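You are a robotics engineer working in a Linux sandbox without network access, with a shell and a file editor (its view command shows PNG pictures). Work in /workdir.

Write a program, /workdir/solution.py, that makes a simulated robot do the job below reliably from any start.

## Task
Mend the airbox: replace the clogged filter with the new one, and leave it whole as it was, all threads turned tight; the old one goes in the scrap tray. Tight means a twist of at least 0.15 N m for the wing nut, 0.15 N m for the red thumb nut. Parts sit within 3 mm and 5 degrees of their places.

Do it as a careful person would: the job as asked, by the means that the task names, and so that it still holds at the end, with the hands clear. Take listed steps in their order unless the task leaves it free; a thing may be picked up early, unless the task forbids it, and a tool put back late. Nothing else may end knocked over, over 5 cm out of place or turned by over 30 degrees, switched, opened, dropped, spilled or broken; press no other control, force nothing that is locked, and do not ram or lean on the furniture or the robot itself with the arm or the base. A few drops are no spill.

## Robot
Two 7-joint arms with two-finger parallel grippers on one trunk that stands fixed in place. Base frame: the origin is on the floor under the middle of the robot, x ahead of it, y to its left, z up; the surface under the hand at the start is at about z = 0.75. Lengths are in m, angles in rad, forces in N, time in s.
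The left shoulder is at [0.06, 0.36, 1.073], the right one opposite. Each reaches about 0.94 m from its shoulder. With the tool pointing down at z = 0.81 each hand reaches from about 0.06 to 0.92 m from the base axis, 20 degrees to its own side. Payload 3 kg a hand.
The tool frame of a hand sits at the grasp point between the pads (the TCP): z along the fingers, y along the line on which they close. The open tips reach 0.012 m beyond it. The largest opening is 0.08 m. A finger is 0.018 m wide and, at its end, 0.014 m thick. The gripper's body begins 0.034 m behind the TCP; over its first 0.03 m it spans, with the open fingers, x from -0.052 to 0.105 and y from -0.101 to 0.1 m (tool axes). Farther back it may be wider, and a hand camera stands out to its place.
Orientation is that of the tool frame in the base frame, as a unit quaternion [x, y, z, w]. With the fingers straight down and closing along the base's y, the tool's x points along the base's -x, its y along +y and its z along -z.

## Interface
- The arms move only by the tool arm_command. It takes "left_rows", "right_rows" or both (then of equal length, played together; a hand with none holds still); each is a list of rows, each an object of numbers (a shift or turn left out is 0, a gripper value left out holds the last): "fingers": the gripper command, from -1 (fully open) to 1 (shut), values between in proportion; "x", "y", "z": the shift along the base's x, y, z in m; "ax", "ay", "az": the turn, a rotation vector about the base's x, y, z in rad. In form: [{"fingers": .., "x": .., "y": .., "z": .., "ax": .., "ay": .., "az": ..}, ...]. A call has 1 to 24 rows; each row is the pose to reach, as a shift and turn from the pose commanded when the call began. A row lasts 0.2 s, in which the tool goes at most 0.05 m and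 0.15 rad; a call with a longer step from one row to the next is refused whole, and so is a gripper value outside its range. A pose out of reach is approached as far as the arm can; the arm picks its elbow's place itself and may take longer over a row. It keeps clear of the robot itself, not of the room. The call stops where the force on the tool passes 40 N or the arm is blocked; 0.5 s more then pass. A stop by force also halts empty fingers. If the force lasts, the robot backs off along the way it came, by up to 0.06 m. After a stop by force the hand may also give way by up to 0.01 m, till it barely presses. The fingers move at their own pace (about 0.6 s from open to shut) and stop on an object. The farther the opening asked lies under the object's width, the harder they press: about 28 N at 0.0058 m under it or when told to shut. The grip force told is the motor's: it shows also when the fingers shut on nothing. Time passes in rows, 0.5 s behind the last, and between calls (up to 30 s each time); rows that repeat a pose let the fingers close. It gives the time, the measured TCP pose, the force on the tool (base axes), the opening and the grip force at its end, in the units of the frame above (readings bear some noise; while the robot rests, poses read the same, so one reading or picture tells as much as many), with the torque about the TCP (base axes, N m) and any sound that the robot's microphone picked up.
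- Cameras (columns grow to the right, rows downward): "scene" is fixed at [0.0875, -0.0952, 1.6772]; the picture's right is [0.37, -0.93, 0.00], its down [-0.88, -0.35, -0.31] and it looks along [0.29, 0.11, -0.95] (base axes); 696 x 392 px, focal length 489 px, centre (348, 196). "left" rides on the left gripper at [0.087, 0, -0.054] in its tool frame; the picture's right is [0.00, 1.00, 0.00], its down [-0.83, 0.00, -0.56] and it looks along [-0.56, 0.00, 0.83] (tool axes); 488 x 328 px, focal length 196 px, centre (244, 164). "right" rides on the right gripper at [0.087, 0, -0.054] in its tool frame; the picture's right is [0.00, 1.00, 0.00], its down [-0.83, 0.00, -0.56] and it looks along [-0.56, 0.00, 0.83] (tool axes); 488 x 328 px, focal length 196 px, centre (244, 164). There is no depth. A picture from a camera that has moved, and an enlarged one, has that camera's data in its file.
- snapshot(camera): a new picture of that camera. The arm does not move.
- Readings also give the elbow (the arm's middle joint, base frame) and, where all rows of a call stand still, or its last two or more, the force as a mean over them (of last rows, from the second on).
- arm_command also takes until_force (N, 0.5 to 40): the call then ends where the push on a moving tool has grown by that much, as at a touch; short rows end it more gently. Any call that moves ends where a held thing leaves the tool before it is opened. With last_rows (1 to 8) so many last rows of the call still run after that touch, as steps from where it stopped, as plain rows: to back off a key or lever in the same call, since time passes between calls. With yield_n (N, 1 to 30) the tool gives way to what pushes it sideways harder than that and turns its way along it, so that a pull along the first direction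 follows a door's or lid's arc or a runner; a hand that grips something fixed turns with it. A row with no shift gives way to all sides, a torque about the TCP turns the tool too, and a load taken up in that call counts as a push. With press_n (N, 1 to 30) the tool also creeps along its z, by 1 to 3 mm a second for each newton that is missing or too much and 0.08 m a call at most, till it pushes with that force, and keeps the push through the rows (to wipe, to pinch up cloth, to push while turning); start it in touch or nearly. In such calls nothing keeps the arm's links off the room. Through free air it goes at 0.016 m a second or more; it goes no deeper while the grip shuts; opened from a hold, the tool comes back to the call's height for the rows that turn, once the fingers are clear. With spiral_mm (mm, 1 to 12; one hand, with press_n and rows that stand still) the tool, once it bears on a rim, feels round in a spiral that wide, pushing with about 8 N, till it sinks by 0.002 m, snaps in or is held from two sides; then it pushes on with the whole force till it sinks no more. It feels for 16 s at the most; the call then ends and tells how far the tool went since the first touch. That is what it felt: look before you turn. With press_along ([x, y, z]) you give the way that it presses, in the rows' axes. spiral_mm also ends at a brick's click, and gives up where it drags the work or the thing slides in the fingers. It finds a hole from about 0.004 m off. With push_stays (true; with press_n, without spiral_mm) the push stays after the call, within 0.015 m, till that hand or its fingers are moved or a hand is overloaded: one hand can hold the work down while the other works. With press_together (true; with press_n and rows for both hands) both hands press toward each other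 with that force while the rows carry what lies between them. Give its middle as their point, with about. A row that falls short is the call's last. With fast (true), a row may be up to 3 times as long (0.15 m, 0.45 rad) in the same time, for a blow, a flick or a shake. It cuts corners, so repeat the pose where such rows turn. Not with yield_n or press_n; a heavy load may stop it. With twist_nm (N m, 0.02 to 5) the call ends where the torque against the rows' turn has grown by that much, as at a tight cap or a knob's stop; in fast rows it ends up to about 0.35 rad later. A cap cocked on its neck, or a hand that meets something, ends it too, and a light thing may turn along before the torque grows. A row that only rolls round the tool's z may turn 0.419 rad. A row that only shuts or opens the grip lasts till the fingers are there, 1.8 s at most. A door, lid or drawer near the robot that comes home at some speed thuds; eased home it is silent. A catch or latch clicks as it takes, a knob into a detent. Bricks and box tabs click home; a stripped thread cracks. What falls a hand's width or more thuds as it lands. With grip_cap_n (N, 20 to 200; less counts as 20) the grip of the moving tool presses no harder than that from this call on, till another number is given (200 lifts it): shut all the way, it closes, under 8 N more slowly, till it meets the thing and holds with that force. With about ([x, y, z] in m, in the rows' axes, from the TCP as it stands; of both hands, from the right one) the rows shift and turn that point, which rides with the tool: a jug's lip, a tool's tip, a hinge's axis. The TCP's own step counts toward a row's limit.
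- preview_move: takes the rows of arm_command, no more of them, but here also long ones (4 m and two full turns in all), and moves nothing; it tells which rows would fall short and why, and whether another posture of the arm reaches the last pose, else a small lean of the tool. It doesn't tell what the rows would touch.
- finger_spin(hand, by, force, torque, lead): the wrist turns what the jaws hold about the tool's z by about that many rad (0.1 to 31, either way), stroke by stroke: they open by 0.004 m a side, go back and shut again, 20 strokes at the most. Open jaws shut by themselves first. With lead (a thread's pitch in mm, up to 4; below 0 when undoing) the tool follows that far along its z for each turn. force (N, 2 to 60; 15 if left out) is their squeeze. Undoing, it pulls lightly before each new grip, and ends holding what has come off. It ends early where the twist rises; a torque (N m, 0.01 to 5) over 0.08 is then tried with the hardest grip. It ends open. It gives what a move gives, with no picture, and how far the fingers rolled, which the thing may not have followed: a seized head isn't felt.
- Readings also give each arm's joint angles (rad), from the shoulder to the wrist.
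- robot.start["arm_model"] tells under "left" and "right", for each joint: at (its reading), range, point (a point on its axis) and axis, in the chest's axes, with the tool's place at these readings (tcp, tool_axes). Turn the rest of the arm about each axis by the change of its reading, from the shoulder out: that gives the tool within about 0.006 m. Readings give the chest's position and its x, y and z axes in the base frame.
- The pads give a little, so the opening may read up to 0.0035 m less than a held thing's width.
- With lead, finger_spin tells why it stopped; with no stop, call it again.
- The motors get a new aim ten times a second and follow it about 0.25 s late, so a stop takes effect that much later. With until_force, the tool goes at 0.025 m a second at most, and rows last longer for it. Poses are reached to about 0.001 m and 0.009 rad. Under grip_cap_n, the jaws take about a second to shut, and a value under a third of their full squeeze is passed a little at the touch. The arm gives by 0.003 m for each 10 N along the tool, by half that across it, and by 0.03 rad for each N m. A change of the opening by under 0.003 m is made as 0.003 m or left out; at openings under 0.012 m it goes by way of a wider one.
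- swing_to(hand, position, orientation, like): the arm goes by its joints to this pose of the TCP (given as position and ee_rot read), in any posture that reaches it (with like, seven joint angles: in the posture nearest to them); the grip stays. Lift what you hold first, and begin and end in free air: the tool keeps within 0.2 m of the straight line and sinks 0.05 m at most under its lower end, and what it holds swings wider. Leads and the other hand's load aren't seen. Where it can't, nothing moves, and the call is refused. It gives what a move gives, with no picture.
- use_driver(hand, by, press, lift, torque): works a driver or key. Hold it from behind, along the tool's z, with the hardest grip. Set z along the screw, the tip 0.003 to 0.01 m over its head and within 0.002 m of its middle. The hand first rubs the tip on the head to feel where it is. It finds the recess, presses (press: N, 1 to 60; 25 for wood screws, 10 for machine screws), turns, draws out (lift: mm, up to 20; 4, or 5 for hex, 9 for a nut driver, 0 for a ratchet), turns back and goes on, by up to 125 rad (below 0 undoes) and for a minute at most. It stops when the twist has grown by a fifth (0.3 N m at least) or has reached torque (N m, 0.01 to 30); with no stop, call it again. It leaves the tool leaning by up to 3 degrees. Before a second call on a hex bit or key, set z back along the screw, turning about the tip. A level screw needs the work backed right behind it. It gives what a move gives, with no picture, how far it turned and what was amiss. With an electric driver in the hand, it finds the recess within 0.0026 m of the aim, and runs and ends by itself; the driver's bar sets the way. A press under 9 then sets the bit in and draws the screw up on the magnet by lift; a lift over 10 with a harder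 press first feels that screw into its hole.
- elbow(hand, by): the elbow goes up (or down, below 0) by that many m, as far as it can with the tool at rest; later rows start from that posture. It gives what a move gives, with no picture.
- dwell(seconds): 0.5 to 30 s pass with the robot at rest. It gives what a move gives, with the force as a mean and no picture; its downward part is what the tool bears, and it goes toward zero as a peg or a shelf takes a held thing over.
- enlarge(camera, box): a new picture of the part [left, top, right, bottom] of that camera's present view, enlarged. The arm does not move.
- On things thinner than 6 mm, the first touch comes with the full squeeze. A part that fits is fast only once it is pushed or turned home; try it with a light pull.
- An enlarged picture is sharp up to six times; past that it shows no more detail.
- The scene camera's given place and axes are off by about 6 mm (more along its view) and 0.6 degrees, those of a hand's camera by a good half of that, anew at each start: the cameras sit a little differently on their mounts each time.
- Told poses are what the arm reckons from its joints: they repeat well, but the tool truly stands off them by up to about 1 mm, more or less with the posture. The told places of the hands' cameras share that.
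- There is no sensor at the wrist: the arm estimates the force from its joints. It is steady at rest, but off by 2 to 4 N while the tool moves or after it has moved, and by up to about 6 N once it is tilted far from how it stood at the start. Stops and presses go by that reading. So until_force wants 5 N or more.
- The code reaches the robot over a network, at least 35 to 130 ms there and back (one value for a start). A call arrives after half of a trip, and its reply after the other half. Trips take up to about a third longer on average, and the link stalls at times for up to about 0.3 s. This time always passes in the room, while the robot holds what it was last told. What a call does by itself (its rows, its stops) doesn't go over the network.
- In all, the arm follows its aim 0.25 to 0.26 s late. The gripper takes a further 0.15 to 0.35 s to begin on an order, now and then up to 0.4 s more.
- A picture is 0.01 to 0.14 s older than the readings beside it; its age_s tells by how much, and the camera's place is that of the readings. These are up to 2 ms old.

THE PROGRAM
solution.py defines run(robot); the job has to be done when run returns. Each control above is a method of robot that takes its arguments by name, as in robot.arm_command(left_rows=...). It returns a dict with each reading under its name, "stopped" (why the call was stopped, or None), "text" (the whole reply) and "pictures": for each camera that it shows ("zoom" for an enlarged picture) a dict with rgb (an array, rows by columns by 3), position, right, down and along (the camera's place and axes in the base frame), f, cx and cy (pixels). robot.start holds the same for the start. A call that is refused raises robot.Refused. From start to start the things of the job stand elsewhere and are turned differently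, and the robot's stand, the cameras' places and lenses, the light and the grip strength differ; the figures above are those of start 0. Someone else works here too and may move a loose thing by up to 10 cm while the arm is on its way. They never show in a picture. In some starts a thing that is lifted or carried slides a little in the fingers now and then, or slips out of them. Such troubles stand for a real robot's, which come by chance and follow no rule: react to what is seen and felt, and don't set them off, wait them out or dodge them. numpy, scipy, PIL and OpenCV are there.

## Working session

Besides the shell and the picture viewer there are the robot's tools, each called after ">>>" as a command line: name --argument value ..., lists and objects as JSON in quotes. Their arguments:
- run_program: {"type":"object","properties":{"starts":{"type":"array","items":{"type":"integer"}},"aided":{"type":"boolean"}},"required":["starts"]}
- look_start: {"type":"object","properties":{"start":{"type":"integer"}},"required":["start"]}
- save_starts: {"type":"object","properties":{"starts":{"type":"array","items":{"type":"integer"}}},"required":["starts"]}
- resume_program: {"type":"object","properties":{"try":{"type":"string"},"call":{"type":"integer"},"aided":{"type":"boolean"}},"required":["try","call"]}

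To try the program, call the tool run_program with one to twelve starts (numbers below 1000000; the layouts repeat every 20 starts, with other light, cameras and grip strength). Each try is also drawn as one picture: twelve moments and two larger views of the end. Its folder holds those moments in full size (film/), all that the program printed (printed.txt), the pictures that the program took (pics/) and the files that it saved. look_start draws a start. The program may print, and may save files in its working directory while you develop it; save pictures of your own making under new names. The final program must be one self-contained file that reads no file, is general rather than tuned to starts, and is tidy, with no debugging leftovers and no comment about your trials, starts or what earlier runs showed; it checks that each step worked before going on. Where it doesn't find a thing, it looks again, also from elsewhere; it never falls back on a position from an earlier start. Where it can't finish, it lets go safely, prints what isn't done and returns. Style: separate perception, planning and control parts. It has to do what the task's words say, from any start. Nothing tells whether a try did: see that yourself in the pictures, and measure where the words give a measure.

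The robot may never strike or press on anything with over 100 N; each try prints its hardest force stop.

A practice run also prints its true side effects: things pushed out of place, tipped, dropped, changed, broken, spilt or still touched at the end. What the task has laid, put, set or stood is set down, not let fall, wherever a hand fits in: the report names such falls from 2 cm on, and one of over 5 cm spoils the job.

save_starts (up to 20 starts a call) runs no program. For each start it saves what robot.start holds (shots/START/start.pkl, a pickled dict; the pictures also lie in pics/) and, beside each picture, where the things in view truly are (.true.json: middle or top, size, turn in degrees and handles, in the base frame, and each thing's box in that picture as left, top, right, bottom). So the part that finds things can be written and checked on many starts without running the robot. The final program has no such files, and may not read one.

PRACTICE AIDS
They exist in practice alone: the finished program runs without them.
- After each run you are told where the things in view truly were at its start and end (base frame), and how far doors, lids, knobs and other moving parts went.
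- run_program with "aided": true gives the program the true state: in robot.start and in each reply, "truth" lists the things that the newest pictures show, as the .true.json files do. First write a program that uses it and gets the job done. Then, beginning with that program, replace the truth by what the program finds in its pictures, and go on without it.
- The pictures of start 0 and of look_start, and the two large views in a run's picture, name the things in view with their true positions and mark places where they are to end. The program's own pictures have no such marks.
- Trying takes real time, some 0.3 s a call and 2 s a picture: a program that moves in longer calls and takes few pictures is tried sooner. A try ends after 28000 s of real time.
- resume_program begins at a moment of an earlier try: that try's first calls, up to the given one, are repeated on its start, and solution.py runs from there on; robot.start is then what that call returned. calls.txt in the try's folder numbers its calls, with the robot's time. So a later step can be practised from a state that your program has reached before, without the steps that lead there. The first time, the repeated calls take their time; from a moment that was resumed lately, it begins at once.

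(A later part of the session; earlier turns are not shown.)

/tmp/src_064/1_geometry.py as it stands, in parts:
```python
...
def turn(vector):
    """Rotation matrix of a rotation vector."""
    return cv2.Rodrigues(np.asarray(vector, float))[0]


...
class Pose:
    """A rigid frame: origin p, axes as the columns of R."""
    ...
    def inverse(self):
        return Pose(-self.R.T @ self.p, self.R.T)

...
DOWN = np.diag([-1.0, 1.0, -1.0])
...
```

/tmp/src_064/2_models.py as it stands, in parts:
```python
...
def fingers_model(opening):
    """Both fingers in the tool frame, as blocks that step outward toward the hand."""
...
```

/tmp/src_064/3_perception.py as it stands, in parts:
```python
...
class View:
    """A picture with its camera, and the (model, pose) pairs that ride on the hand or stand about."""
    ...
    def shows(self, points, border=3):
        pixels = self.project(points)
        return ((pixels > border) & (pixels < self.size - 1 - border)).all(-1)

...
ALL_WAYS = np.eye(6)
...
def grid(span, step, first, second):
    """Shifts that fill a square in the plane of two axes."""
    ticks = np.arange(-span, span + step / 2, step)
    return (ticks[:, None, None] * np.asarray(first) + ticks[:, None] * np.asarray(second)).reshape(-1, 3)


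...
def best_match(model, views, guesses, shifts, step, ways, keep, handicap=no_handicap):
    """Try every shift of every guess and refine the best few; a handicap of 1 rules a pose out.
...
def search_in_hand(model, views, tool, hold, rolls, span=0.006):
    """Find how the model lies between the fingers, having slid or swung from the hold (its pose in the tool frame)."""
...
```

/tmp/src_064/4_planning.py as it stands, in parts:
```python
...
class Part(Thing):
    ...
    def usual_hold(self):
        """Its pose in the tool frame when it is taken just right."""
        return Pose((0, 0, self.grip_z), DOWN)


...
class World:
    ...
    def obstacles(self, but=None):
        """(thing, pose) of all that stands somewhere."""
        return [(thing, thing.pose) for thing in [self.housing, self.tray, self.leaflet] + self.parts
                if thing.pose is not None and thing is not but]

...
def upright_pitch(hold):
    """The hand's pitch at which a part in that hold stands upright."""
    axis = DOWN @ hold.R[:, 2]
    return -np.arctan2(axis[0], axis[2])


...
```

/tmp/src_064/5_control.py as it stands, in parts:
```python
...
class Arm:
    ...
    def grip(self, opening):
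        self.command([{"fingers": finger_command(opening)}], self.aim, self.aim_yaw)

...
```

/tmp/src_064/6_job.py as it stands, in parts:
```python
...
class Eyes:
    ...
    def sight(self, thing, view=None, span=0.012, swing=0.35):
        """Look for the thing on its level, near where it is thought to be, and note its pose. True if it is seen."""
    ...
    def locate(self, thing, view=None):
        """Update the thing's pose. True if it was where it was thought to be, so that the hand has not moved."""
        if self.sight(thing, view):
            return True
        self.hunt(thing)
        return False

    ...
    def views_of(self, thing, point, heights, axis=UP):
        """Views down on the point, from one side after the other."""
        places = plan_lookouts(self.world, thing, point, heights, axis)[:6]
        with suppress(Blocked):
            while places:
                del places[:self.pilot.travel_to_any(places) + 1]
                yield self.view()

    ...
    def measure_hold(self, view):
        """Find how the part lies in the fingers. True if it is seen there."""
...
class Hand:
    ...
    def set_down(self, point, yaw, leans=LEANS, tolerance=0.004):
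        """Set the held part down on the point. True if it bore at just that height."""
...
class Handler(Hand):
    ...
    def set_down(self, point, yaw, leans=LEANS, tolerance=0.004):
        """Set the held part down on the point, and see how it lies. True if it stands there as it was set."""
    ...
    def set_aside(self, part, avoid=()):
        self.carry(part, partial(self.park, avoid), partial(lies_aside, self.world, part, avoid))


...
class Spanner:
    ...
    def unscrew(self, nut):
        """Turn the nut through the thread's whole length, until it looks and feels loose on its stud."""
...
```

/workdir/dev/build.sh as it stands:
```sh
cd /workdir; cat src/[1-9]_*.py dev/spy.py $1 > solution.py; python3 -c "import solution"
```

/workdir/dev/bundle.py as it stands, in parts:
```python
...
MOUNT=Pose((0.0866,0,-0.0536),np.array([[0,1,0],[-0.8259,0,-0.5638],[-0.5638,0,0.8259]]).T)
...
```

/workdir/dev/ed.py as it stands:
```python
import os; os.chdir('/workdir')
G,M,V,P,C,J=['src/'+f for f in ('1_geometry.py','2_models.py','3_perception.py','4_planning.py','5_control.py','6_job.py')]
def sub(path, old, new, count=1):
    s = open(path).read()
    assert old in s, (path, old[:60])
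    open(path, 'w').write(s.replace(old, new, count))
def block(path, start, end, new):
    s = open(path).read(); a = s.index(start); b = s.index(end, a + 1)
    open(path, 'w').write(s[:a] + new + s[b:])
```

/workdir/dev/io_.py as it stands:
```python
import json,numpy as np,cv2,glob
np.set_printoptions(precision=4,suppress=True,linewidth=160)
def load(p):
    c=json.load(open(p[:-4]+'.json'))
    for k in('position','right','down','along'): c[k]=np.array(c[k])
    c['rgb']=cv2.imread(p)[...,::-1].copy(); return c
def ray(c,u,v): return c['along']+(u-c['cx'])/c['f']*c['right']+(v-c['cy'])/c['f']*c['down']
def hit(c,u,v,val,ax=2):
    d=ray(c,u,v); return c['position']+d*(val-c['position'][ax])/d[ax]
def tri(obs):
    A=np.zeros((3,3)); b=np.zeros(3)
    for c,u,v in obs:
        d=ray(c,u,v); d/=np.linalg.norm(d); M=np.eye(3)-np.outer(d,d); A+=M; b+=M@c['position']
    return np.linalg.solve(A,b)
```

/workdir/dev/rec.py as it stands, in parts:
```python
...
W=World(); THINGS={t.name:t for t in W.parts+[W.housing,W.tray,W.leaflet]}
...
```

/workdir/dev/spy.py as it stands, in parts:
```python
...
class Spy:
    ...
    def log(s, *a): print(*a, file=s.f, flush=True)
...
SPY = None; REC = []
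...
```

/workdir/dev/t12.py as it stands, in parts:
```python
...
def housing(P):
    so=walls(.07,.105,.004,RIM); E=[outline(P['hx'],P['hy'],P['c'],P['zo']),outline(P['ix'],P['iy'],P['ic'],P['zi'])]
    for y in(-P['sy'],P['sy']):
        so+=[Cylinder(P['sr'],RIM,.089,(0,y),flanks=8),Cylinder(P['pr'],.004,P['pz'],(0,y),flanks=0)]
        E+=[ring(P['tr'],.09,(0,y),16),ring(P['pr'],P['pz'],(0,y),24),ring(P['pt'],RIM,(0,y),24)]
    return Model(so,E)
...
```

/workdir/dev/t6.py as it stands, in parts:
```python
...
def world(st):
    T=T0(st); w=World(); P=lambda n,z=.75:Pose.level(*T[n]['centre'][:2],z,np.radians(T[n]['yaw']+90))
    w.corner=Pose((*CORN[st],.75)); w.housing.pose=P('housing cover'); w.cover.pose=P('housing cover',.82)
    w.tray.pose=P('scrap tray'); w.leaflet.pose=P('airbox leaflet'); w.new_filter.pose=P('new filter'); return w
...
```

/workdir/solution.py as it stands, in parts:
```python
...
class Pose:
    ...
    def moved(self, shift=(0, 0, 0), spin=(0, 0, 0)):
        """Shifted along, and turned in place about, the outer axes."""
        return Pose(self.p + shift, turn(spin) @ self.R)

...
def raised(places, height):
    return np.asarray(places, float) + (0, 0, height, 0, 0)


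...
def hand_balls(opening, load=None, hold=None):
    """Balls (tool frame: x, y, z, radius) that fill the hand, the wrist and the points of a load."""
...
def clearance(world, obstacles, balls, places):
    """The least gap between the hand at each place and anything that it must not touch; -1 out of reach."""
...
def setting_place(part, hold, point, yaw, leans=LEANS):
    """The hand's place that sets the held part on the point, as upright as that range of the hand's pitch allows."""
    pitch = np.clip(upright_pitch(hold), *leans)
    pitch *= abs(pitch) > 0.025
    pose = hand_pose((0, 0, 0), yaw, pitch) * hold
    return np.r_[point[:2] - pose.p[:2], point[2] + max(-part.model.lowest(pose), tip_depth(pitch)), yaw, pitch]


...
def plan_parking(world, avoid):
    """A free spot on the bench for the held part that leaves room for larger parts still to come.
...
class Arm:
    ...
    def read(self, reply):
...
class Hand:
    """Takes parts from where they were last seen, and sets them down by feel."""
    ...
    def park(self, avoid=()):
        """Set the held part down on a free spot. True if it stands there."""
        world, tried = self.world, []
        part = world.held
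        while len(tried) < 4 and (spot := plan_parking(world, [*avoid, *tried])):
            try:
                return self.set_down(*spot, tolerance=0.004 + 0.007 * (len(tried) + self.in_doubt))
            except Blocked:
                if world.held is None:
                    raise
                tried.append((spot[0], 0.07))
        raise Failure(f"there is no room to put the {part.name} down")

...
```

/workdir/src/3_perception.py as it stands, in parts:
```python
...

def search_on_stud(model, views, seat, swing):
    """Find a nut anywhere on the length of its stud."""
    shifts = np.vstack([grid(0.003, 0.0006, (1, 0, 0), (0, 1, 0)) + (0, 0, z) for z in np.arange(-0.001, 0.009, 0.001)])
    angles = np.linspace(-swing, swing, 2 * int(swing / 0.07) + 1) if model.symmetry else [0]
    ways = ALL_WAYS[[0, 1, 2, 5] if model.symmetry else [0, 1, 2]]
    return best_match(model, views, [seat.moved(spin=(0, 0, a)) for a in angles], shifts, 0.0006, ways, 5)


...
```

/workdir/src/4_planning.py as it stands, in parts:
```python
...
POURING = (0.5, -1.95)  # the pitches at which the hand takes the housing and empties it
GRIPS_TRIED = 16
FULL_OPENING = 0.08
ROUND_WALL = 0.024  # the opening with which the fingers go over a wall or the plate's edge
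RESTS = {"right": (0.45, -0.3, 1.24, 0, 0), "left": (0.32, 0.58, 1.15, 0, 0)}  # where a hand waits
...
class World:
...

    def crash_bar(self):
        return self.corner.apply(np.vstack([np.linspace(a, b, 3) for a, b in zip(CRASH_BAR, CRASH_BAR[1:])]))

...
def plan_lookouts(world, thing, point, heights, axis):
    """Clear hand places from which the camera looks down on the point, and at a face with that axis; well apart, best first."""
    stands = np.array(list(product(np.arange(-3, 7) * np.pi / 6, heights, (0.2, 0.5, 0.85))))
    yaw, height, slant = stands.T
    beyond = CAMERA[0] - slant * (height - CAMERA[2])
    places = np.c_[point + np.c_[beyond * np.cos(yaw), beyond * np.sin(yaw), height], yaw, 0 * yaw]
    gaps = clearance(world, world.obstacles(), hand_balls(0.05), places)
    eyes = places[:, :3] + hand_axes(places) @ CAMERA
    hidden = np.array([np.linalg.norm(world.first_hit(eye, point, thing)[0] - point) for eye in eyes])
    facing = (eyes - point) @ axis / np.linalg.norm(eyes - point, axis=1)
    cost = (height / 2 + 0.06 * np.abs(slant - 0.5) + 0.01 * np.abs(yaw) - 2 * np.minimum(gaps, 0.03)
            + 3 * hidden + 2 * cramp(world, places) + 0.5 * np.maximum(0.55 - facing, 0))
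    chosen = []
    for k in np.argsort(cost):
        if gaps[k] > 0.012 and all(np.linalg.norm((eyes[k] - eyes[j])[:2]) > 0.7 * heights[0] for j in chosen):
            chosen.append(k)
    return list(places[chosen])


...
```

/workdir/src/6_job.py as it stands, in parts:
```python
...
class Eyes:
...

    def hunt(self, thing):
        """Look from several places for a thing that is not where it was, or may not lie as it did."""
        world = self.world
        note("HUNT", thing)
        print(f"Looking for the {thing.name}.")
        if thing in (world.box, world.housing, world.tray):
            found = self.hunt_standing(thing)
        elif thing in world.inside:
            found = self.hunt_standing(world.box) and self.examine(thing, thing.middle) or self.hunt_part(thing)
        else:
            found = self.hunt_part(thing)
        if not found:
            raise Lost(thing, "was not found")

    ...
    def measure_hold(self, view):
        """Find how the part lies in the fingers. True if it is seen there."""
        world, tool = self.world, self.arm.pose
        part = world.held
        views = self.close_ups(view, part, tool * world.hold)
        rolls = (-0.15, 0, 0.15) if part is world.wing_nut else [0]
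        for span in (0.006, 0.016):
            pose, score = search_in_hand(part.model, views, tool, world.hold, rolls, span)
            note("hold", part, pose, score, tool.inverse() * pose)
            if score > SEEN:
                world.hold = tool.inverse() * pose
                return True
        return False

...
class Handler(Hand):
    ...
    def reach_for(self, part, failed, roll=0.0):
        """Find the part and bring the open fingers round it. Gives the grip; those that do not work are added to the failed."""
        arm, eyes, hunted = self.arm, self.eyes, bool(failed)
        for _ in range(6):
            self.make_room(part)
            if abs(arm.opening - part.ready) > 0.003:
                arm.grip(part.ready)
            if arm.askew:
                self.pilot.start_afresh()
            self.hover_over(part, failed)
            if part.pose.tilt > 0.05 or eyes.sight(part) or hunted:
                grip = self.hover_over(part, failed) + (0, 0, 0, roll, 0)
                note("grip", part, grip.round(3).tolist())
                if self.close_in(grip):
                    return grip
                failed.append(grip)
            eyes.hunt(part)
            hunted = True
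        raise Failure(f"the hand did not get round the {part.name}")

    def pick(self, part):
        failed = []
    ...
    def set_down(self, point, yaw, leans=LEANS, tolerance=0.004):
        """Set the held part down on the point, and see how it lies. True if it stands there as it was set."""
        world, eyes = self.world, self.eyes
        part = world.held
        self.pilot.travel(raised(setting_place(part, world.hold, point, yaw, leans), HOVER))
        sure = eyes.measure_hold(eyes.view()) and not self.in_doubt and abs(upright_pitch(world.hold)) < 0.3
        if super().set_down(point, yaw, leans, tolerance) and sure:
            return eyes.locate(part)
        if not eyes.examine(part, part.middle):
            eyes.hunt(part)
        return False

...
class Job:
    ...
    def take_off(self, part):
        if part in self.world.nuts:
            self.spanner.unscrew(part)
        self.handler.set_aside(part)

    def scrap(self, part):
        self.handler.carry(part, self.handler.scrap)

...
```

```bash
cd /workdir && cat dev/bundle.py; ls runs/065_start168/pics | tail -24 | tr '\n' ' '; cat > /tmp/t168.py <<'E'
import sys; sys.path.insert(0,'/workdir/dev')
from rec import *
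import time
d='runs/065_start168/pics/'
part=W.cover
for n in (205,226,245,263,274):
    v0=View(load(d+f'{n}_right.png')); tool=v0.told*MOUNT.inverse(); hold=part.usual_hold()
    riders=[(fingers_model(0.054),tool),(part.model,tool*hold)]
    views=[View(load(f),None,riders) for f in (d+f'{n}_right.png', d+f'{n+1}_zoom.png')]
    for span in (0.006,0.016):
        pose,score=search_in_hand(part.model,views,tool,hold,[0],span); h=tool.inverse()*pose
        print(n,'old',span,round(score,2),h.p*1000,round(upright_pitch(h),2),round((Pose(R=DOWN)*h).yaw,2))
    t=time.time(); x,y,z=tool.R.T
    g=[tool*Pose(R=turn((0,p,0)))*hold*Pose(R=turn((0,0,r))) for p in np.linspace(-.8,.8,23) for r in np.linspace(-.4,.4,17)]
    pose,score=best_match(part.model,views,g,grid(0.004,0.004,x,z),0.004,ALL_WAYS,8); h=tool.inverse()*pose
    print(n,'wide',round(score,2),h.p*1000,round(upright_pitch(h),2),round((Pose(R=DOWN)*h).yaw,2),round(h.R[1,2],2),round(time.time()-t,1))
E
python3 /tmp/t168.py
```

```text
import sys,glob; sys.path.insert(0,'/workdir/dev')
from io_ import *; from percept import *; from viz import *
MOUNT=Pose((0.0866,0,-0.0536),np.array([[0,1,0],[-0.8259,0,-0.5638],[-0.5638,0,0.8259]]).T)
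def mk(p,err=None,w=0.08):
    v=View(load(p),err); v.tool=v.told*MOUNT.inverse(); v.blockers=[(fingers_model(w),v.tool)]; v.riders=list(v.blockers); return v
def bundle(views,scene,P,free,rounds=((0.002,0.0015,0.001),(0.0007,0.0005,0.0004,0.0003),(0.0003,0.0002,0.0002))):
    """scene(P,i,view)->[(model,pose)]; P has ex,ey,ez,rx,ry,rz,fs"""
    f0=[v.f for v in views]
    def setcam(P):
        e=Pose((P['ex'],P['ey'],P['ez']),turn((P['rx'],P['ry'],P['rz'])))
        for v,f in zip(views,f0): v.pose=v.told*e; v.f=f*(1+P.get('fs',0))
    def alle(m,p,v): return joined([m.edges]+[f for s in m.solids for f in s.flanks(p.local(v.pose.p))])
    for rs in rounds:
        setcam(P); masks=[]
        for i,v in enumerate(views):
            items=scene(P,i,v); mm=[]
            for m,p in items:
                pts,_=alle(m,p,v); w=p.apply(pts); k=v.shows(w)&~m.hides(p,w,v.pose.p,-0.0003)
                for o,q in items+v.blockers:
                    if o is not m: k&=~o.hides(q,w,v.pose.p,0.0004 if (o,q) in v.blockers else -0.0002)
                mm.append(k)
            masks.append(mm)
        def place(x):
            Q=dict(P); 
            for n,d in zip(free,x): Q[n]+=d
            setcam(Q); out=[]
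            for i,v in enumerate(views):
                for (m,p),k in zip(scene(Q,i,v),masks[i]):
                    pts,t=alle(m,p,v)
                    if len(k)==len(pts) and k.sum()>3: out.append((v,p.apply(pts[k]),t[k]@p.R.T))
            return out
        x=solve_edges(place,len(free),rs)
        for n,d in zip(free,x): P[n]+=d
    setcam(P); return P
def show(P,free): print(' '.join(f'{n}={P[n]*1000:.2f}' for n in free))
def drawall(v,items,S=1):
    keep=v.blockers; v.blockers=keep+items; im=draw(v,items,S); v.blockers=keep; return im
CAM=['ex','ey','ez','rx','ry','rz']
245_right.json 245_right.png 246_zoom.json 246_zoom.png 263_right.json 263_right.png 264_zoom.json 264_zoom.png 274_right.json 274_right.png 275_zoom.json 275_zoom.png 286_right.json 286_right.png 287_zoom.json 287_zoom.png 290_right.json 290_right.png 291_zoom.json 291_zoom.png 298_right.json 298_right.png 299_zoom.json 299_zoom.png 205 old 0.006 0.71 [-0.8084 -1.1969 19.2408] 0.26 0.04
205 old 0.016 0.72 [-0.8067 -1.1963 19.2397] 0.26 0.04
205 wide 0.78 [-0.8928 -1.3129 19.2406] 0.26 0.06 -0.0 2.2
226 old 0.006 0.17 [ 0.8375 -1.0682 17.8199] -0.0 0.0
226 old 0.016 0.23 [ 5.4674  0.5701 13.8866] 0.23 0.03
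226 wide 0.73 [-8.6916 -1.1684 15.5063] 0.73 0.16 -0.01 2.1
245 old 0.006 0.3 [ 2.7242 -0.406  15.122 ] 0.19 -0.0
245 old 0.016 0.33 [ 2.6576 -0.0577 15.4321] 0.19 -0.0
245 wide 0.8 [-6.5915 -1.4065 16.7849] 0.6 0.16 0.0 2.2
263 old 0.006 0.21 [-0.199   0.1292 14.2354] 0.21 0.0
263 old 0.016 0.24 [-0.7176  0.9664 13.7435] 0.12 -0.01
263 wide 0.75 [-10.2773  -1.4635  13.8339] 0.77 0.16 0.0 2.1
274 old 0.006 0.31 [ 0.2853  0.3704 14.0383] 0.17 0.01
274 old 0.016 0.31 [-0.7195  0.5353 14.4155] 0.21 0.01
274 wide 0.81 [-8.3977 -1.394  15.2168] 0.66 0.17 -0.0 2.1
```

```bash
cd /workdir && cat > /tmp/e1.py <<'E'
import sys; sys.path.insert(0,'/workdir/dev')
from ed import *
sub(V, '''def search_on_stud(''', '''def search_swung(model, views, tool, hold):
    """The same for a large part that something has pushed far round between the fingers."""
    rolls = np.linspace(-0.4, 0.4, 17) if model.symmetry else [0]
    guesses = [tool * Pose(R=turn((0, pitch, 0))) * hold * Pose(R=turn((0, 0, roll)))
               for pitch in np.linspace(-0.9, 0.9, 27) for roll in rolls]
    step = model.radius / 30
    return best_match(model, views, guesses, grid(0.004, step, tool.R[:, 0], tool.R[:, 2]), step, ALL_WAYS, 8)


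def search_on_stud(''')
sub(J, '''        for span in (0.006, 0.016):
            pose, score = search_in_hand(part.model, views, tool, world.hold, rolls, span)
''', '''        searches = [partial(search_in_hand, rolls=rolls, span=span) for span in (0.006, 0.016)]
        for find in searches + [search_swung] * (part in (world.cover, world.plate)):
            pose, score = find(part.model, views, tool, world.hold)
''')
sub(J, '''    def hunt(self, thing):
''', '''    def look_round(self, point, radius):
        """See that the loose things within the radius of the point stand where they were left; seek those that do not."""
        view = None
        for thing in self.world.loose_near(point, radius):
            if not (view and view.shows(thing.middle, 40) and self.sight(thing, view)):
                view = next(self.views_of(thing, thing.middle, (0.2, 0.25)), None)
                if view and not self.sight(thing, view):
                    view = None
                    with suppress(Lost):
                        self.hunt(thing)

    def hunt(self, thing):
''')
sub(P, '''    def crash_bar(self):
''', '''    def loose_near(self, point, radius):
        """What stands upright outside the box and reaches to within the radius of the point, from left to right."""
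        return sorted((thing for thing, pose in self.obstacles() if thing not in (self.housing, self.leaflet, *self.inside)
                       and pose.tilt < 0.05 and np.linalg.norm((pose.p - point)[:2]) < radius + thing.model.radius),
                      key=lambda thing: -thing.pose.p[1])

    def crash_bar(self):
''')
sub(P, '''    stands = np.array(list(product(np.arange(-3, 7) * np.pi / 6, heights, (0.2, 0.5, 0.85))))
''', '''    slants = [0.03] if world.held is world.cover else (0.2, 0.5, 0.85)  # the cover hides all but what is right under the camera
    stands = np.array(list(product(np.arange(-3, 7) * np.pi / 6, heights, slants)))
''')
sub(P, '''GRIPS_TRIED = 16
''', '''GRIPS_TRIED = 16
NEARBY = 0.22  # things that stood this near may since have been shifted into the way of the hand or its load
''')
sub(J, '''                failed.append(grip)
            eyes.hunt(part)
            hunted = True
''', '''                failed.append(grip)
                if part not in self.world.inside:
                    eyes.look_round(grip[:3], NEARBY)
            eyes.hunt(part)
            hunted = True
''')
sub(J, '''        if super().set_down(point, yaw, leans, tolerance) and sure:
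            return eyes.locate(part)
''', '''        try:
            sure &= super().set_down(point, yaw, leans, tolerance)
        except Blocked:
            eyes.measure_hold(eyes.view())
            eyes.look_round(point, NEARBY)
            raise
        if sure:
            return eyes.locate(part)
''')
sub(J, '''            self.spanner.unscrew(part)
        self.handler.set_aside(part)
''', '''            self.spanner.unscrew(part)
        if part is self.world.cover:  # it needs much room, and the camera sees little past it
            self.handler.eyes.look_round(part.middle, np.inf)
        self.handler.set_aside(part)
''')
E
python3 /tmp/e1.py && python3 dev/final.py && grep -h "^hold" runs/0{40,56,62}_start*/log.txt | awk '{n=$3; if($3=="left"||$3=="right") n="thumb"; for(i=1;i<=NF;i++) if($i ~ /^0\.[0-9][0-9][0-9][0-9]$/){s=$i}; c[n]++; if(s<0.48) f[n]++} END{for(k in c) print k,c[k],f[k]}'; sed -n 1,175p src/5_control.py
```

```text
unused in no_handicap {'pose'}
unused in any_grips {'world'}
unused in flanks {'eye'}
never used: []
undefined: []
2647 lines; longest 128
end 85 
new 37 
clogged 37 
wing 108 11
thumb 161 1
cover 72 
# ----------------------------------------------------------------------------
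# Control
# ----------------------------------------------------------------------------

ROLL_ROW = 0.405
WRIST_MIDDLE = -0.785
GIVE = 0.0003  # metres that the arm gives for each newton along the tool
ROLL_GIVE = 0.03  # radians that it gives for each newton metre


class Failure(Exception):
    """The job cannot go on."""


class Blocked(Failure):
    """There is no way to where the hand should go."""

    def __str__(self):
        return "no safe way for the hand"


class Lost(Failure):
    """A thing is nowhere to be seen, or lies down in the housing, which is deeper than the fingers are long."""

    def __init__(self, thing, how):
        super().__init__(f"the {thing.name} {how}")
        self.thing = thing


class Slipped(Exception):
    """The held part has left the fingers."""


def steps(start, end, most):
    """Even steps from start (left out) to end."""
    return np.linspace(start, end, int(np.ceil(abs(end - start) / most)) + 1)[1:].tolist()


def finger_command(opening):
    return float(np.clip(1 - 2 * opening / FULL_OPENING, -1, 1))


class Arm:
    """One arm, with its last readings and the pose that it is commanded to (aim, aim_yaw)."""

    def __init__(self, robot, side):
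        self.robot, self.side = robot, side
        self.read(robot.start)
        self.aim, self.aim_yaw = self.pose, self.yaw

    def read(self, reply):
        def value(name):
            return np.array(reply[f"{self.side}_{name}"], float)

        self.pose = Pose(value("position"), Rotation.from_quat(value("ee_rot")).as_matrix())
        self.push, self.twist = value("contact_force")[2], value("moment")[2]
        self.opening, self.squeeze = float(value("grip_width")), float(value("grip_force"))
        self.stopped = reply.get("stopped")
        self.joints = q = value("joint angles")
        rough = (q[0] + q[2] - q[4] - q[6]) * (1 if self.side == "right" else -1)
        self.yaw = rough + wrap(self.pose.yaw - rough)
        self.middle_yaw = self.yaw + q[6] - WRIST_MIDDLE

    @property
    def place(self):
        """The aim as (x, y, z, yaw, pitch)."""
        pitch = pitch_of(self.aim)
        return np.r_[self.aim.p, self.aim_yaw, pitch * (abs(pitch) > 0.02)]

    def command(self, rows, goal, goal_yaw, **options):
        """Play the rows. True if they ran to their end."""
        self.read(self.robot.arm_command(**{f"{self.side}_rows": rows}, **options))
        self.aim, self.aim_yaw = goal, goal_yaw
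        short = np.linalg.norm(self.pose.p - goal.p) > 0.012 or abs(self.yaw - goal_yaw) > 0.1
        if self.stopped or short:
            self.aim, self.aim_yaw = self.pose, self.yaw
        return not (self.stopped or short)

    def wait(self, seconds):
        self.read(self.robot.dwell(seconds=seconds))

    def trust_readings(self):
        """In free air the hand stands at its aim: drop an aim that has strayed from the readings."""
        if np.abs(self.pose.p - self.aim.p).max() > 0.0013:
            self.aim, self.aim_yaw = self.pose, self.yaw

    def move(self, goal, step=0.035, **options):
        """Go straight to the place, in rows of at most step metres. True if nothing stopped the hand."""
        start, goal = self.place, np.asarray(goal, float)
        count = int(np.ceil(max(np.linalg.norm((goal - start)[:3]) / step, np.abs(goal - start)[3:].sum() / 0.135, 1)))
        places = np.linspace(start, goal, count + 1)[1:]
        for first in range(0, count, 20):
            rows = []
            for place in places[first:first + 20]:
                pose = hand_at(place)
                values = np.r_[pose.p - self.aim.p, turn_vector(pose.R @ self.aim.R.T)]
                rows.append(dict(zip(("x", "y", "z", "ax", "ay", "az"), values.tolist())))
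            if not self.command(rows, pose, place[3], **options):
                return False
        return True

    def settle_on(self, goal, **options):
        """Like move, but it makes up for how far the hand now stands beside its aim."""
        return self.move(goal + np.r_[np.clip(self.aim.p - self.pose.p, -0.0015, 0.0015), 0, 0], **options)

    def rise(self, height, step=0.015, **options):
        return self.move(raised(self.place, height), step, **options)

    def back_off(self, distance, step=0.015):
        return self.move(backed(self.place, distance), step)

    def roll(self, yaw):
        """Turn the hand about the upright through the TCP."""
        if self.place[4]:
            return self.move(np.r_[self.place[:3], yaw, self.place[4]])
        angle = yaw - self.aim_yaw
        rows = [{"az": a} for a in steps(0, angle, ROLL_ROW)]
        return abs(angle) < 1e-3 or self.command(rows, self.aim.moved(spin=(0, 0, angle)), yaw)

    @property
    def askew(self):
        """Has the upper arm wandered round its own axis? That costs reach."""
        return abs(self.joints[2]) > 1.0

    def keep_elbow_up(self):
        if abs(np.sin(self.joints[1]) * np.sin(self.joints[2])) > 0.12:
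            with suppress(self.robot.Refused):
                self.read(self.robot.elbow(hand=self.side, by=0.3))

    def straighten(self):
        """Go back to the posture with the elbow over the line from shoulder to hand. The hand strays a little on the way."""
        place = self.place * MIRROR[self.side]
        bearing = np.arctan2(*(place[:2] - SHOULDER)[::-1])
        like = [bearing, 0, 0, self.joints[3], 0, self.joints[5], bearing - place[3]]
        try:
            self.read(self.robot.swing_to(hand=self.side, position=self.aim.p.tolist(), like=np.array(like).tolist(),
                                          orientation=Rotation.from_matrix(self.aim.R).as_quat().tolist()))
        except self.robot.Refused:
            return
        self.aim, self.aim_yaw = self.pose, self.yaw

    def grip(self, opening):
        self.command([{"fingers": finger_command(opening)}], self.aim, self.aim_yaw)

    def regrip(self, opening, position, yaw, sweep=0.0, lean=0.0):
        """In one call: go to the position, open, roll to the yaw, shut, and roll by the sweep, leaning with that force."""
        shift = dict(zip("xyz", (position - self.aim.p).tolist()))
        back, sink = yaw - self.aim_yaw, lean * GIVE
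        rows = [shift, {**shift, "fingers": finger_command(opening)}]
        rows += [{**shift, "az": a} for a in steps(0, back, ROLL_ROW)]
        rows += [{**shift, "az": back, "fingers": 1}]
        rows += [{**shift, "z": shift["z"] - sink, "az": a} for a in steps(back, back + sweep, ROLL_ROW)]
        return self.command(rows, Pose(position - sink * UP, turn((0, 0, back + sweep)) @ self.aim.R), yaw + sweep)

    def twist_through(self, angles, lean=None):
        """Roll through the angles, while the hand leans on the work with that force or keeps its height."""
        sink = 0.0 if lean is None else self.aim.p[2] - self.pose.p[2] + lean * GIVE
        return self.command([{"az": a, "z": -sink} for a in angles], self.aim.moved(-sink * UP, (0, 0, angles[-1])),
                            self.aim_yaw + angles[-1])

    def ease_off(self):
        """Stop leaning on the work."""
        self.twist_through([0.0], 0)

    def felt_twist(self):
        """The torque against a clockwise roll, but for an offset: from its reading and from how far the wrist lags."""
        return (self.twist + 2 * (self.yaw - self.aim_yaw) / ROLL_GIVE) / 3

    def feel_in(self, width):
        """Feel round with what the hand holds, which bears on a rim, in a spiral of that width, until it sinks in."""
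        self.command([{}, {}], self.aim, self.aim_yaw, press_n=8, spiral_mm=1000 * width)
        self.aim, self.aim_yaw = self.pose, self.yaw


class Pilot:
```

```bash
cd /workdir && cat > /tmp/e2.py <<'E'
import sys; sys.path.insert(0,'/workdir/dev')
from ed import *
sub(J, '''(spot := plan_parking(world, [*avoid, *tried])):''', '''(spot := plan_parking(world, [*avoid, *tried]) or tried and plan_parking(world, avoid)):''')
E
python3 /tmp/e2.py; cat > dev/x_moved.py <<'E'

# ---- dev only: falsify where a loose thing is believed to stand, so that the chosen spot is taken
MV = dict(rng=None, n=0)
_park = Hand.park
def _park2(self, avoid=()):
    w = self.world; part = w.held
    if MV['rng'] is None: MV['rng'] = np.random.default_rng(int(abs(w.housing.pose.p[0]) * 1e6))
    rng = MV['rng']
    if self is JOB.handler and MV['n'] < 3 and (part is w.cover or rng.random() < 0.6):
        loose = w.loose_near(w.housing.pose.p, np.inf); loose += [w.new_filter] * (2 * (w.new_filter in loose))
        for _ in range(24 if part is w.cover else 10):
            thing = loose[rng.integers(len(loose))]; true = thing.pose; a = rng.uniform(0, 6.283)
            thing.pose = true.moved(rng.uniform(0.06, 0.1) * np.array([np.cos(a), np.sin(a), 0]))
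            spot = plan_parking(w, avoid)
            if spot:
                place = raised(setting_place(part, w.hold, *spot), 0.008)
                gap = clearance(w, [(thing, true)], hand_balls(part.ready, part, w.hold), place[None])[0]
                if gap < -0.003:
                    SPY.log('FALSIFY', f'c{SPY.n}', part.name, 'at', spot[0], 'meets', thing.name, true.p, 'believed', thing.pose.p, round(gap, 3)); MV['n'] += 1
                    break
            thing.pose = true
    return _park(self, avoid)
Hand.park = _park2
E
python3 dev/final.py && sh dev/build.sh dev/x_moved.py && python3 -c "import ast;ast.parse(open('solution.py').read())"
```

```text
unused in no_handicap {'pose'}
unused in any_grips {'world'}
unused in flanks {'eye'}
never used: []
undefined: []
2647 lines; longest 128
```

>>> run_program --starts '[168,120,121,122,123,124,125,126,127,129,130,138]' --aided true

```text
start 168: the program ran to its end; ended at 598 s after 287 calls; force stops 5, the hardest at 40 N; side effects: none; picture: runs/066_start168/film.png
truly, at the start (base frame, m): air filter housing middle [0.501, -0.119, 0.795], turned -100.0 degrees; new filter middle [0.567, -0.348, 0.779], turned -44.0 degrees; housing cover middle [0.487, -0.116, 0.836], turned -100.0 degrees; red thumb nut middle [0.501, -0.038, 0.833], turned -100.0 degrees; red thumb nut middle [0.474, -0.195, 0.833], turned -100.0 degrees; scrap tray top [0.48, 0.136, 0.754], turned -76.0 degrees; scrap tray middle [0.48, 0.136, 0.765], turned -76.0 degrees; airbox leaflet middle [0.781, -0.191, 0.883], turned -87.0 degrees
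truly, at the end (base frame, m): air filter housing middle [0.502, -0.12, 0.795], turned -98.0 degrees; new filter middle [0.566, -0.343, 0.779], turned -44.0 degrees; filter end plate middle [0.488, -0.117, 0.819], turned -98.0 degrees; housing cover middle [0.41, -0.368, 0.766], turned -90.0 degrees; wing nut middle [0.49, -0.393, 0.758], turned -29.0 degrees; red thumb nut middle [0.528, -0.487, 0.759], turned 79.0 degrees; red thumb nut middle [0.439, -0.521, 0.759], turned 50.0 degrees; clogged filter middle [0.488, -0.117, 0.783], turned -98.0 degrees; scrap tray top [0.48, 0.136, 0.754], turned -76.0 degrees
Looking for the scrap tray.
Stopped: the hand keeps running into something that it has not seen.
Not done: take off the wing nut; take off the end plate; put the clogged filter in the tray; fit the new filter; fit the end plate; fit the wing nut; fit the cover; fit the right thumb nut; fit the left thumb nut.
cpu 91

start 120: the program ran to its end; ended at 1436 s after 888 calls; force stops 0; side effects: none; picture: runs/066_start120/film.png
truly, at the start (base frame, m): air filter housing middle [0.377, -0.069, 0.795], turned -103.0 degrees; new filter middle [0.349, -0.277, 0.779], turned -87.0 degrees; housing cover middle [0.364, -0.065, 0.836], turned -103.0 degrees; red thumb nut middle [0.382, 0.012, 0.833], turned -103.0 degrees; red thumb nut middle [0.345, -0.143, 0.833], turned -103.0 degrees; scrap tray top [0.348, 0.138, 0.754], turned -95.0 degrees; airbox leaflet middle [0.647, -0.074, 0.883], turned -96.0 degrees; scrap tray middle [0.348, 0.138, 0.765], turned -95.0 degrees
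truly, at the end (base frame, m): air filter housing middle [0.378, -0.073, 0.795], turned -108.0 degrees; new filter middle [0.364, -0.068, 0.783], turned -106.0 degrees; housing cover middle [0.365, -0.068, 0.836], turned -108.0 degrees; red thumb nut middle [0.39, 0.007, 0.833], turned 94.0 degrees; red thumb nut middle [0.339, -0.145, 0.833], turned 95.0 degrees; clogged filter middle [0.35, 0.138, 0.783], turned -90.0 degrees; scrap tray top [0.348, 0.138, 0.754], turned -95.0 degrees
Looking for the new filter.
Looking for the scrap tray.
Looking for the scrap tray.
The wing nut bears 0.31 N m.
The right thumb nut bears 0.25 N m.
The left thumb nut bears 0.20 N m.
The airbox is mended.
cpu 250

start 121: the program ran to its end; ended at 1411 s after 832 calls; force stops 1, the hardest at 40 N; side effects: none; picture: runs/066_start121/film.png
truly, at the start (base frame, m): air filter housing middle [0.394, -0.065, 0.795], turned -104.0 degrees; new filter middle [0.385, -0.295, 0.779], turned -45.0 degrees; housing cover middle [0.38, -0.062, 0.836], turned -104.0 degrees; red thumb nut middle [0.4, 0.016, 0.833], turned -104.0 degrees; red thumb nut middle [0.361, -0.14, 0.833], turned -104.0 degrees; scrap tray top [0.413, 0.193, 0.754], turned -81.0 degrees; airbox leaflet middle [0.656, 0.054, 0.883], turned -86.0 degrees; scrap tray middle [0.413, 0.193, 0.765], turned -81.0 degrees
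truly, at the end (base frame, m): air filter housing middle [0.39, -0.067, 0.795], turned -105.0 degrees; housing cover middle [0.377, -0.063, 0.836], turned -105.0 degrees; red thumb nut middle [0.397, 0.014, 0.833], turned -168.0 degrees; red thumb nut middle [0.356, -0.14, 0.833], turned 120.0 degrees; clogged filter middle [0.417, 0.193, 0.783], turned -90.0 degrees; scrap tray top [0.417, 0.193, 0.754], turned -79.0 degrees
Looking for the scrap tray.
Looking for the new filter.
Looking for the cover.
The wing nut bears 0.28 N m.
The right thumb nut bears 0.27 N m.
The left thumb nut bears 0.30 N m.
The airbox is mended.
cpu 281

start 122: the program ran to its end; ended at 1189 s after 752 calls; force stops 0; side effects: none; picture: runs/066_start122/film.png
truly, at the start (base frame, m): air filter housing middle [0.469, -0.102, 0.795], turned -83.0 degrees; new filter middle [0.507, -0.424, 0.779], turned -100.0 degrees; housing cover middle [0.455, -0.103, 0.836], turned -83.0 degrees; red thumb nut middle [0.446, -0.024, 0.833], turned -83.0 degrees; red thumb nut middle [0.464, -0.183, 0.833], turned -83.0 degrees; scrap tray top [0.423, 0.146, 0.754], turned -64.0 degrees; scrap tray middle [0.423, 0.146, 0.765], turned -64.0 degrees; airbox leaflet middle [0.746, -0.084, 0.883], turned -83.0 degrees
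truly, at the end (base frame, m): air filter housing middle [0.465, -0.101, 0.795], turned -83.0 degrees; new filter middle [0.451, -0.103, 0.783], turned -93.0 degrees; housing cover middle [0.45, -0.103, 0.836], turned -83.0 degrees; red thumb nut middle [0.441, -0.023, 0.833], turned 139.0 degrees; red thumb nut middle [0.46, -0.182, 0.833], turned 128.0 degrees; clogged filter middle [0.421, 0.146, 0.783], turned -90.0 degrees; scrap tray top [0.423, 0.146, 0.754], turned -64.0 degrees
Looking for the new filter.
The wing nut bears 0.32 N m.
The right thumb nut bears 0.26 N m.
The left thumb nut bears 0.28 N m.
The airbox is mended.
cpu 115

start 123: the program ran to its end; ended at 207 s after 110 calls; force stops 5, the hardest at 64 N; side effects: none; picture: runs/066_start123/film.png
truly, at the start (base frame, m): air filter housing middle [0.369, 0.045, 0.795], turned -92.0 degrees; new filter middle [0.424, -0.173, 0.779], turned 11.0 degrees; housing cover middle [0.355, 0.045, 0.836], turned -92.0 degrees; red thumb nut middle [0.358, 0.125, 0.833], turned -92.0 degrees; red thumb nut middle [0.352, -0.034, 0.833], turned -92.0 degrees; scrap tray top [0.381, 0.297, 0.754], turned -100.0 degrees; scrap tray middle [0.381, 0.297, 0.765], turned -100.0 degrees; airbox leaflet middle [0.6, 0.126, 0.883], turned -83.0 degrees
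truly, at the end (base frame, m): air filter housing middle [0.369, 0.045, 0.795], turned -92.0 degrees; new filter middle [0.423, -0.172, 0.779], turned 14.0 degrees; housing cover middle [0.355, 0.045, 0.836], turned -92.0 degrees; red thumb nut middle [0.358, 0.125, 0.833], turned -92.0 degrees; red thumb nut middle [0.428, -0.142, 0.817], turned -100.0 degrees; scrap tray top [0.381, 0.297, 0.754], turned -100.0 degrees
Stopped: the hand keeps running into something that it has not seen.
Not done: take off the right thumb nut; take off the left thumb nut; take off the cover; take off the wing nut; take off the end plate; put the clogged filter in the tray; fit the new filter; fit the end plate; fit the wing nut; fit the cover; fit the right thumb nut; fit the left thumb nut.
cpu 12

start 124: the program ran to its end; ended at 377 s after 196 calls; force stops 5, the hardest at 53 N; side effects: none; picture: runs/066_start124/film.png
truly, at the start (base frame, m): air filter housing middle [0.531, 0.0, 0.795], turned -102.0 degrees; new filter middle [0.561, -0.269, 0.779], turned 127.0 degrees; housing cover middle [0.517, 0.003, 0.836], turned -102.0 degrees; red thumb nut middle [0.534, 0.081, 0.833], turned -102.0 degrees; red thumb nut middle [0.5, -0.075, 0.833], turned -102.0 degrees; scrap tray top [0.535, 0.227, 0.754], turned -123.0 degrees; scrap tray middle [0.535, 0.227, 0.765], turned -123.0 degrees; airbox leaflet middle [0.816, -0.068, 0.883], turned -85.0 degrees
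truly, at the end (base frame, m): air filter housing middle [0.532, -0.002, 0.795], turned -102.0 degrees; new filter middle [0.561, -0.269, 0.779], turned 127.0 degrees; filter end plate middle [0.518, 0.001, 0.819], turned -102.0 degrees; housing cover middle [0.594, -0.322, 0.813], turned -121.0 degrees; wing nut middle [0.518, 0.001, 0.835], turned -102.0 degrees; red thumb nut middle [0.429, 0.287, 0.759], turned 112.0 degrees; red thumb nut middle [0.444, -0.252, 0.759], turned 145.0 degrees; clogged filter middle [0.518, 0.001, 0.783], turned -102.0 degrees; scrap tray top [0.535, 0.227, 0.754], turned -123.0 degrees
Stopped: the hand keeps running into something that it has not seen.
Not done: take off the cover; take off the wing nut; take off the end plate; put the clogged filter in the tray; fit the new filter; fit the end plate; fit the wing nut; fit the cover; fit the right thumb nut; fit the left thumb nut.
cpu 38

start 125: the program ran to its end; ended at 1386 s after 849 calls; force stops 2, the hardest at 44 N; side effects: none; picture: runs/066_start125/film.png
truly, at the start (base frame, m): air filter housing middle [0.486, -0.03, 0.795], turned -93.0 degrees; new filter middle [0.572, -0.237, 0.779], turned -133.0 degrees; housing cover middle [0.472, -0.03, 0.836], turned -93.0 degrees; red thumb nut middle [0.476, 0.05, 0.833], turned -93.0 degrees; red thumb nut middle [0.468, -0.11, 0.833], turned -93.0 degrees; scrap tray top [0.502, 0.164, 0.754], turned -84.0 degrees; scrap tray middle [0.502, 0.164, 0.765], turned -84.0 degrees; airbox leaflet middle [0.701, 0.099, 0.883], turned -93.0 degrees
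truly, at the end (base frame, m): air filter housing middle [0.479, -0.03, 0.795], turned -94.0 degrees; new filter middle [0.465, -0.029, 0.783], turned -123.0 degrees; housing cover middle [0.465, -0.029, 0.836], turned -94.0 degrees; red thumb nut middle [0.471, 0.051, 0.833], turned -125.0 degrees; red thumb nut middle [0.459, -0.109, 0.833], turned -127.0 degrees; clogged filter middle [0.502, 0.163, 0.783], turned -90.0 degrees; scrap tray top [0.502, 0.164, 0.754], turned -84.0 degrees
Looking for the scrap tray.
The left thumb nut has slipped out of the fingers.
Looking for the left thumb nut.
Looking for the new filter.
Looking for the scrap tray.
The wing nut has slipped out of the fingers.
Looking for the wing nut.
Looking for the wing nut.
The wing nut bears 0.31 N m.
The right thumb nut bears 0.27 N m.
The left thumb nut bears 0.22 N m.
The airbox is mended.
cpu 160

start 126: the program ran to its end; ended at 423 s after 221 calls; force stops 5, the hardest at 47 N; side effects: none; picture: runs/066_start126/film.png
truly, at the start (base frame, m): air filter housing middle [0.358, -0.081, 0.795], turned -100.0 degrees; new filter middle [0.355, -0.277, 0.779], turned -106.0 degrees; housing cover middle [0.344, -0.079, 0.836], turned -100.0 degrees; red thumb nut middle [0.359, 0.0, 0.833], turned -100.0 degrees; red thumb nut middle [0.33, -0.157, 0.833], turned -100.0 degrees; airbox leaflet middle [0.607, -0.136, 0.883], turned -93.0 degrees; scrap tray middle [0.391, 0.166, 0.765], turned -86.0 degrees
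truly, at the end (base frame, m): air filter housing middle [0.359, -0.081, 0.795], turned -100.0 degrees; new filter middle [0.354, -0.276, 0.779], turned -106.0 degrees; filter end plate middle [0.345, -0.079, 0.819], turned -100.0 degrees; housing cover middle [0.401, -0.342, 0.809], turned -91.0 degrees; wing nut middle [0.345, -0.079, 0.835], turned -100.0 degrees; red thumb nut middle [0.489, 0.055, 0.759], turned 140.0 degrees; red thumb nut middle [0.504, 0.115, 0.759], turned 110.0 degrees; clogged filter middle [0.345, -0.079, 0.783], turned -100.0 degrees; scrap tray top [0.391, 0.166, 0.754], turned -86.0 degrees
Stopped: the hand keeps running into something that it has not seen.
Not done: take off the cover; take off the wing nut; take off the end plate; put the clogged filter in the tray; fit the new filter; fit the end plate; fit the wing nut; fit the cover; fit the right thumb nut; fit the left thumb nut.
cpu 48

start 127: the program ran to its end; ended at 1238 s after 794 calls; force stops 0; side effects: none; picture: runs/066_start127/film.png
truly, at the start (base frame, m): air filter housing middle [0.445, -0.007, 0.795], turned -70.0 degrees; new filter middle [0.383, -0.252, 0.779], turned 170.0 degrees; housing cover middle [0.431, -0.012, 0.836], turned -70.0 degrees; red thumb nut middle [0.405, 0.064, 0.833], turned -70.0 degrees; red thumb nut middle [0.458, -0.087, 0.833], turned -70.0 degrees; scrap tray top [0.474, 0.258, 0.754], turned -92.0 degrees; airbox leaflet middle [0.689, 0.116, 0.883], turned -92.0 degrees; scrap tray middle [0.474, 0.258, 0.765], turned -92.0 degrees
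truly, at the end (base frame, m): air filter housing middle [0.441, -0.005, 0.795], turned -69.0 degrees; housing cover middle [0.427, -0.011, 0.836], turned -69.0 degrees; red thumb nut middle [0.399, 0.064, 0.833], turned -134.0 degrees; red thumb nut middle [0.457, -0.085, 0.833], turned 106.0 degrees; clogged filter middle [0.474, 0.257, 0.783], turned -90.0 degrees; scrap tray top [0.474, 0.258, 0.754], turned -92.0 degrees
Looking for the new filter.
Looking for the scrap tray.
The wing nut bears 0.29 N m.
The right thumb nut bears 0.32 N m.
The left thumb nut bears 0.26 N m.
The airbox is mended.
cpu 153

start 129: the program ran to its end; ended at 1335 s after 813 calls; force stops 2, the hardest at 40 N; side effects: none; picture: runs/066_start129/film.png
truly, at the start (base frame, m): air filter housing middle [0.394, -0.027, 0.795], turned -104.0 degrees; new filter middle [0.366, -0.311, 0.779], turned 11.0 degrees; housing cover middle [0.38, -0.024, 0.836], turned -104.0 degrees; red thumb nut middle [0.399, 0.054, 0.833], turned -104.0 degrees; red thumb nut middle [0.361, -0.101, 0.833], turned -104.0 degrees; scrap tray top [0.364, 0.261, 0.754], turned -86.0 degrees; airbox leaflet middle [0.667, -0.066, 0.883], turned -102.0 degrees; scrap tray middle [0.364, 0.261, 0.765], turned -86.0 degrees
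truly, at the end (base frame, m): air filter housing middle [0.389, -0.023, 0.795], turned -104.0 degrees; housing cover middle [0.375, -0.02, 0.836], turned -105.0 degrees; red thumb nut middle [0.394, 0.058, 0.833], turned 98.0 degrees; red thumb nut middle [0.356, -0.097, 0.833], turned 120.0 degrees; clogged filter middle [0.367, 0.26, 0.783], turned -90.0 degrees; scrap tray top [0.364, 0.261, 0.754], turned -86.0 degrees
Looking for the scrap tray.
Looking for the new filter.
The wing nut bears 0.28 N m.
The right thumb nut bears 0.32 N m.
The left thumb nut bears 0.33 N m.
The airbox is mended.
cpu 176

start 130: the program ran to its end; ended at 395 s after 229 calls; force stops 5, the hardest at 40 N; side effects: none; picture: runs/066_start130/film.png
truly, at the start (base frame, m): air filter housing middle [0.374, -0.01, 0.795], turned -98.0 degrees; new filter middle [0.393, -0.202, 0.779], turned 155.0 degrees; housing cover middle [0.36, -0.009, 0.836], turned -98.0 degrees; red thumb nut middle [0.371, 0.071, 0.833], turned -98.0 degrees; red thumb nut middle [0.35, -0.088, 0.833], turned -98.0 degrees; scrap tray top [0.43, 0.308, 0.754], turned -99.0 degrees; scrap tray middle [0.43, 0.308, 0.765], turned -99.0 degrees; airbox leaflet middle [0.616, -0.027, 0.883], turned -91.0 degrees
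truly, at the end (base frame, m): air filter housing middle [0.375, -0.011, 0.795], turned -97.0 degrees; filter end plate middle [0.361, -0.009, 0.819], turned -97.0 degrees; housing cover middle [0.384, -0.256, 0.816], turned -87.0 degrees; wing nut middle [0.361, -0.009, 0.835], turned -97.0 degrees; red thumb nut middle [0.308, 0.326, 0.759], turned 141.0 degrees; red thumb nut middle [0.503, 0.222, 0.759], turned 112.0 degrees; clogged filter middle [0.361, -0.009, 0.783], turned -97.0 degrees; scrap tray top [0.43, 0.308, 0.754], turned -99.0 degrees
Looking for the scrap tray.
Stopped: the hand keeps running into something that it has not seen.
Not done: take off the cover; take off the wing nut; take off the end plate; put the clogged filter in the tray; fit the new filter; fit the end plate; fit the wing nut; fit the cover; fit the right thumb nut; fit the left thumb nut.
cpu 29

start 138: the program ran to its end; ended at 1531 s after 930 calls; force stops 0; side effects: none; picture: runs/066_start138/film.png
truly, at the start (base frame, m): air filter housing middle [0.462, -0.004, 0.795], turned -93.0 degrees; new filter middle [0.447, -0.265, 0.779], turned 42.0 degrees; housing cover middle [0.448, -0.004, 0.836], turned -93.0 degrees; red thumb nut middle [0.452, 0.076, 0.833], turned -93.0 degrees; red thumb nut middle [0.443, -0.083, 0.833], turned -93.0 degrees; scrap tray top [0.503, 0.276, 0.754], turned -105.0 degrees; airbox leaflet middle [0.717, -0.009, 0.883], turned -94.0 degrees; scrap tray middle [0.503, 0.276, 0.765], turned -105.0 degrees
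truly, at the end (base frame, m): air filter housing middle [0.466, 0.0, 0.795], turned -94.0 degrees; housing cover middle [0.452, 0.001, 0.836], turned -94.0 degrees; red thumb nut middle [0.457, 0.081, 0.833], turned 177.0 degrees; red thumb nut middle [0.447, -0.079, 0.833], turned 119.0 degrees; clogged filter middle [0.505, 0.275, 0.783], turned -90.0 degrees; scrap tray top [0.503, 0.276, 0.754], turned -105.0 degrees
Looking for the new filter.
Looking for the scrap tray.
The wing nut bears 0.31 N m.
The cover has slipped out of the fingers.
Looking for the cover.
The right thumb nut bears 0.26 N m.
The left thumb nut bears 0.26 N m.
The airbox is mended.
cpu 344
```

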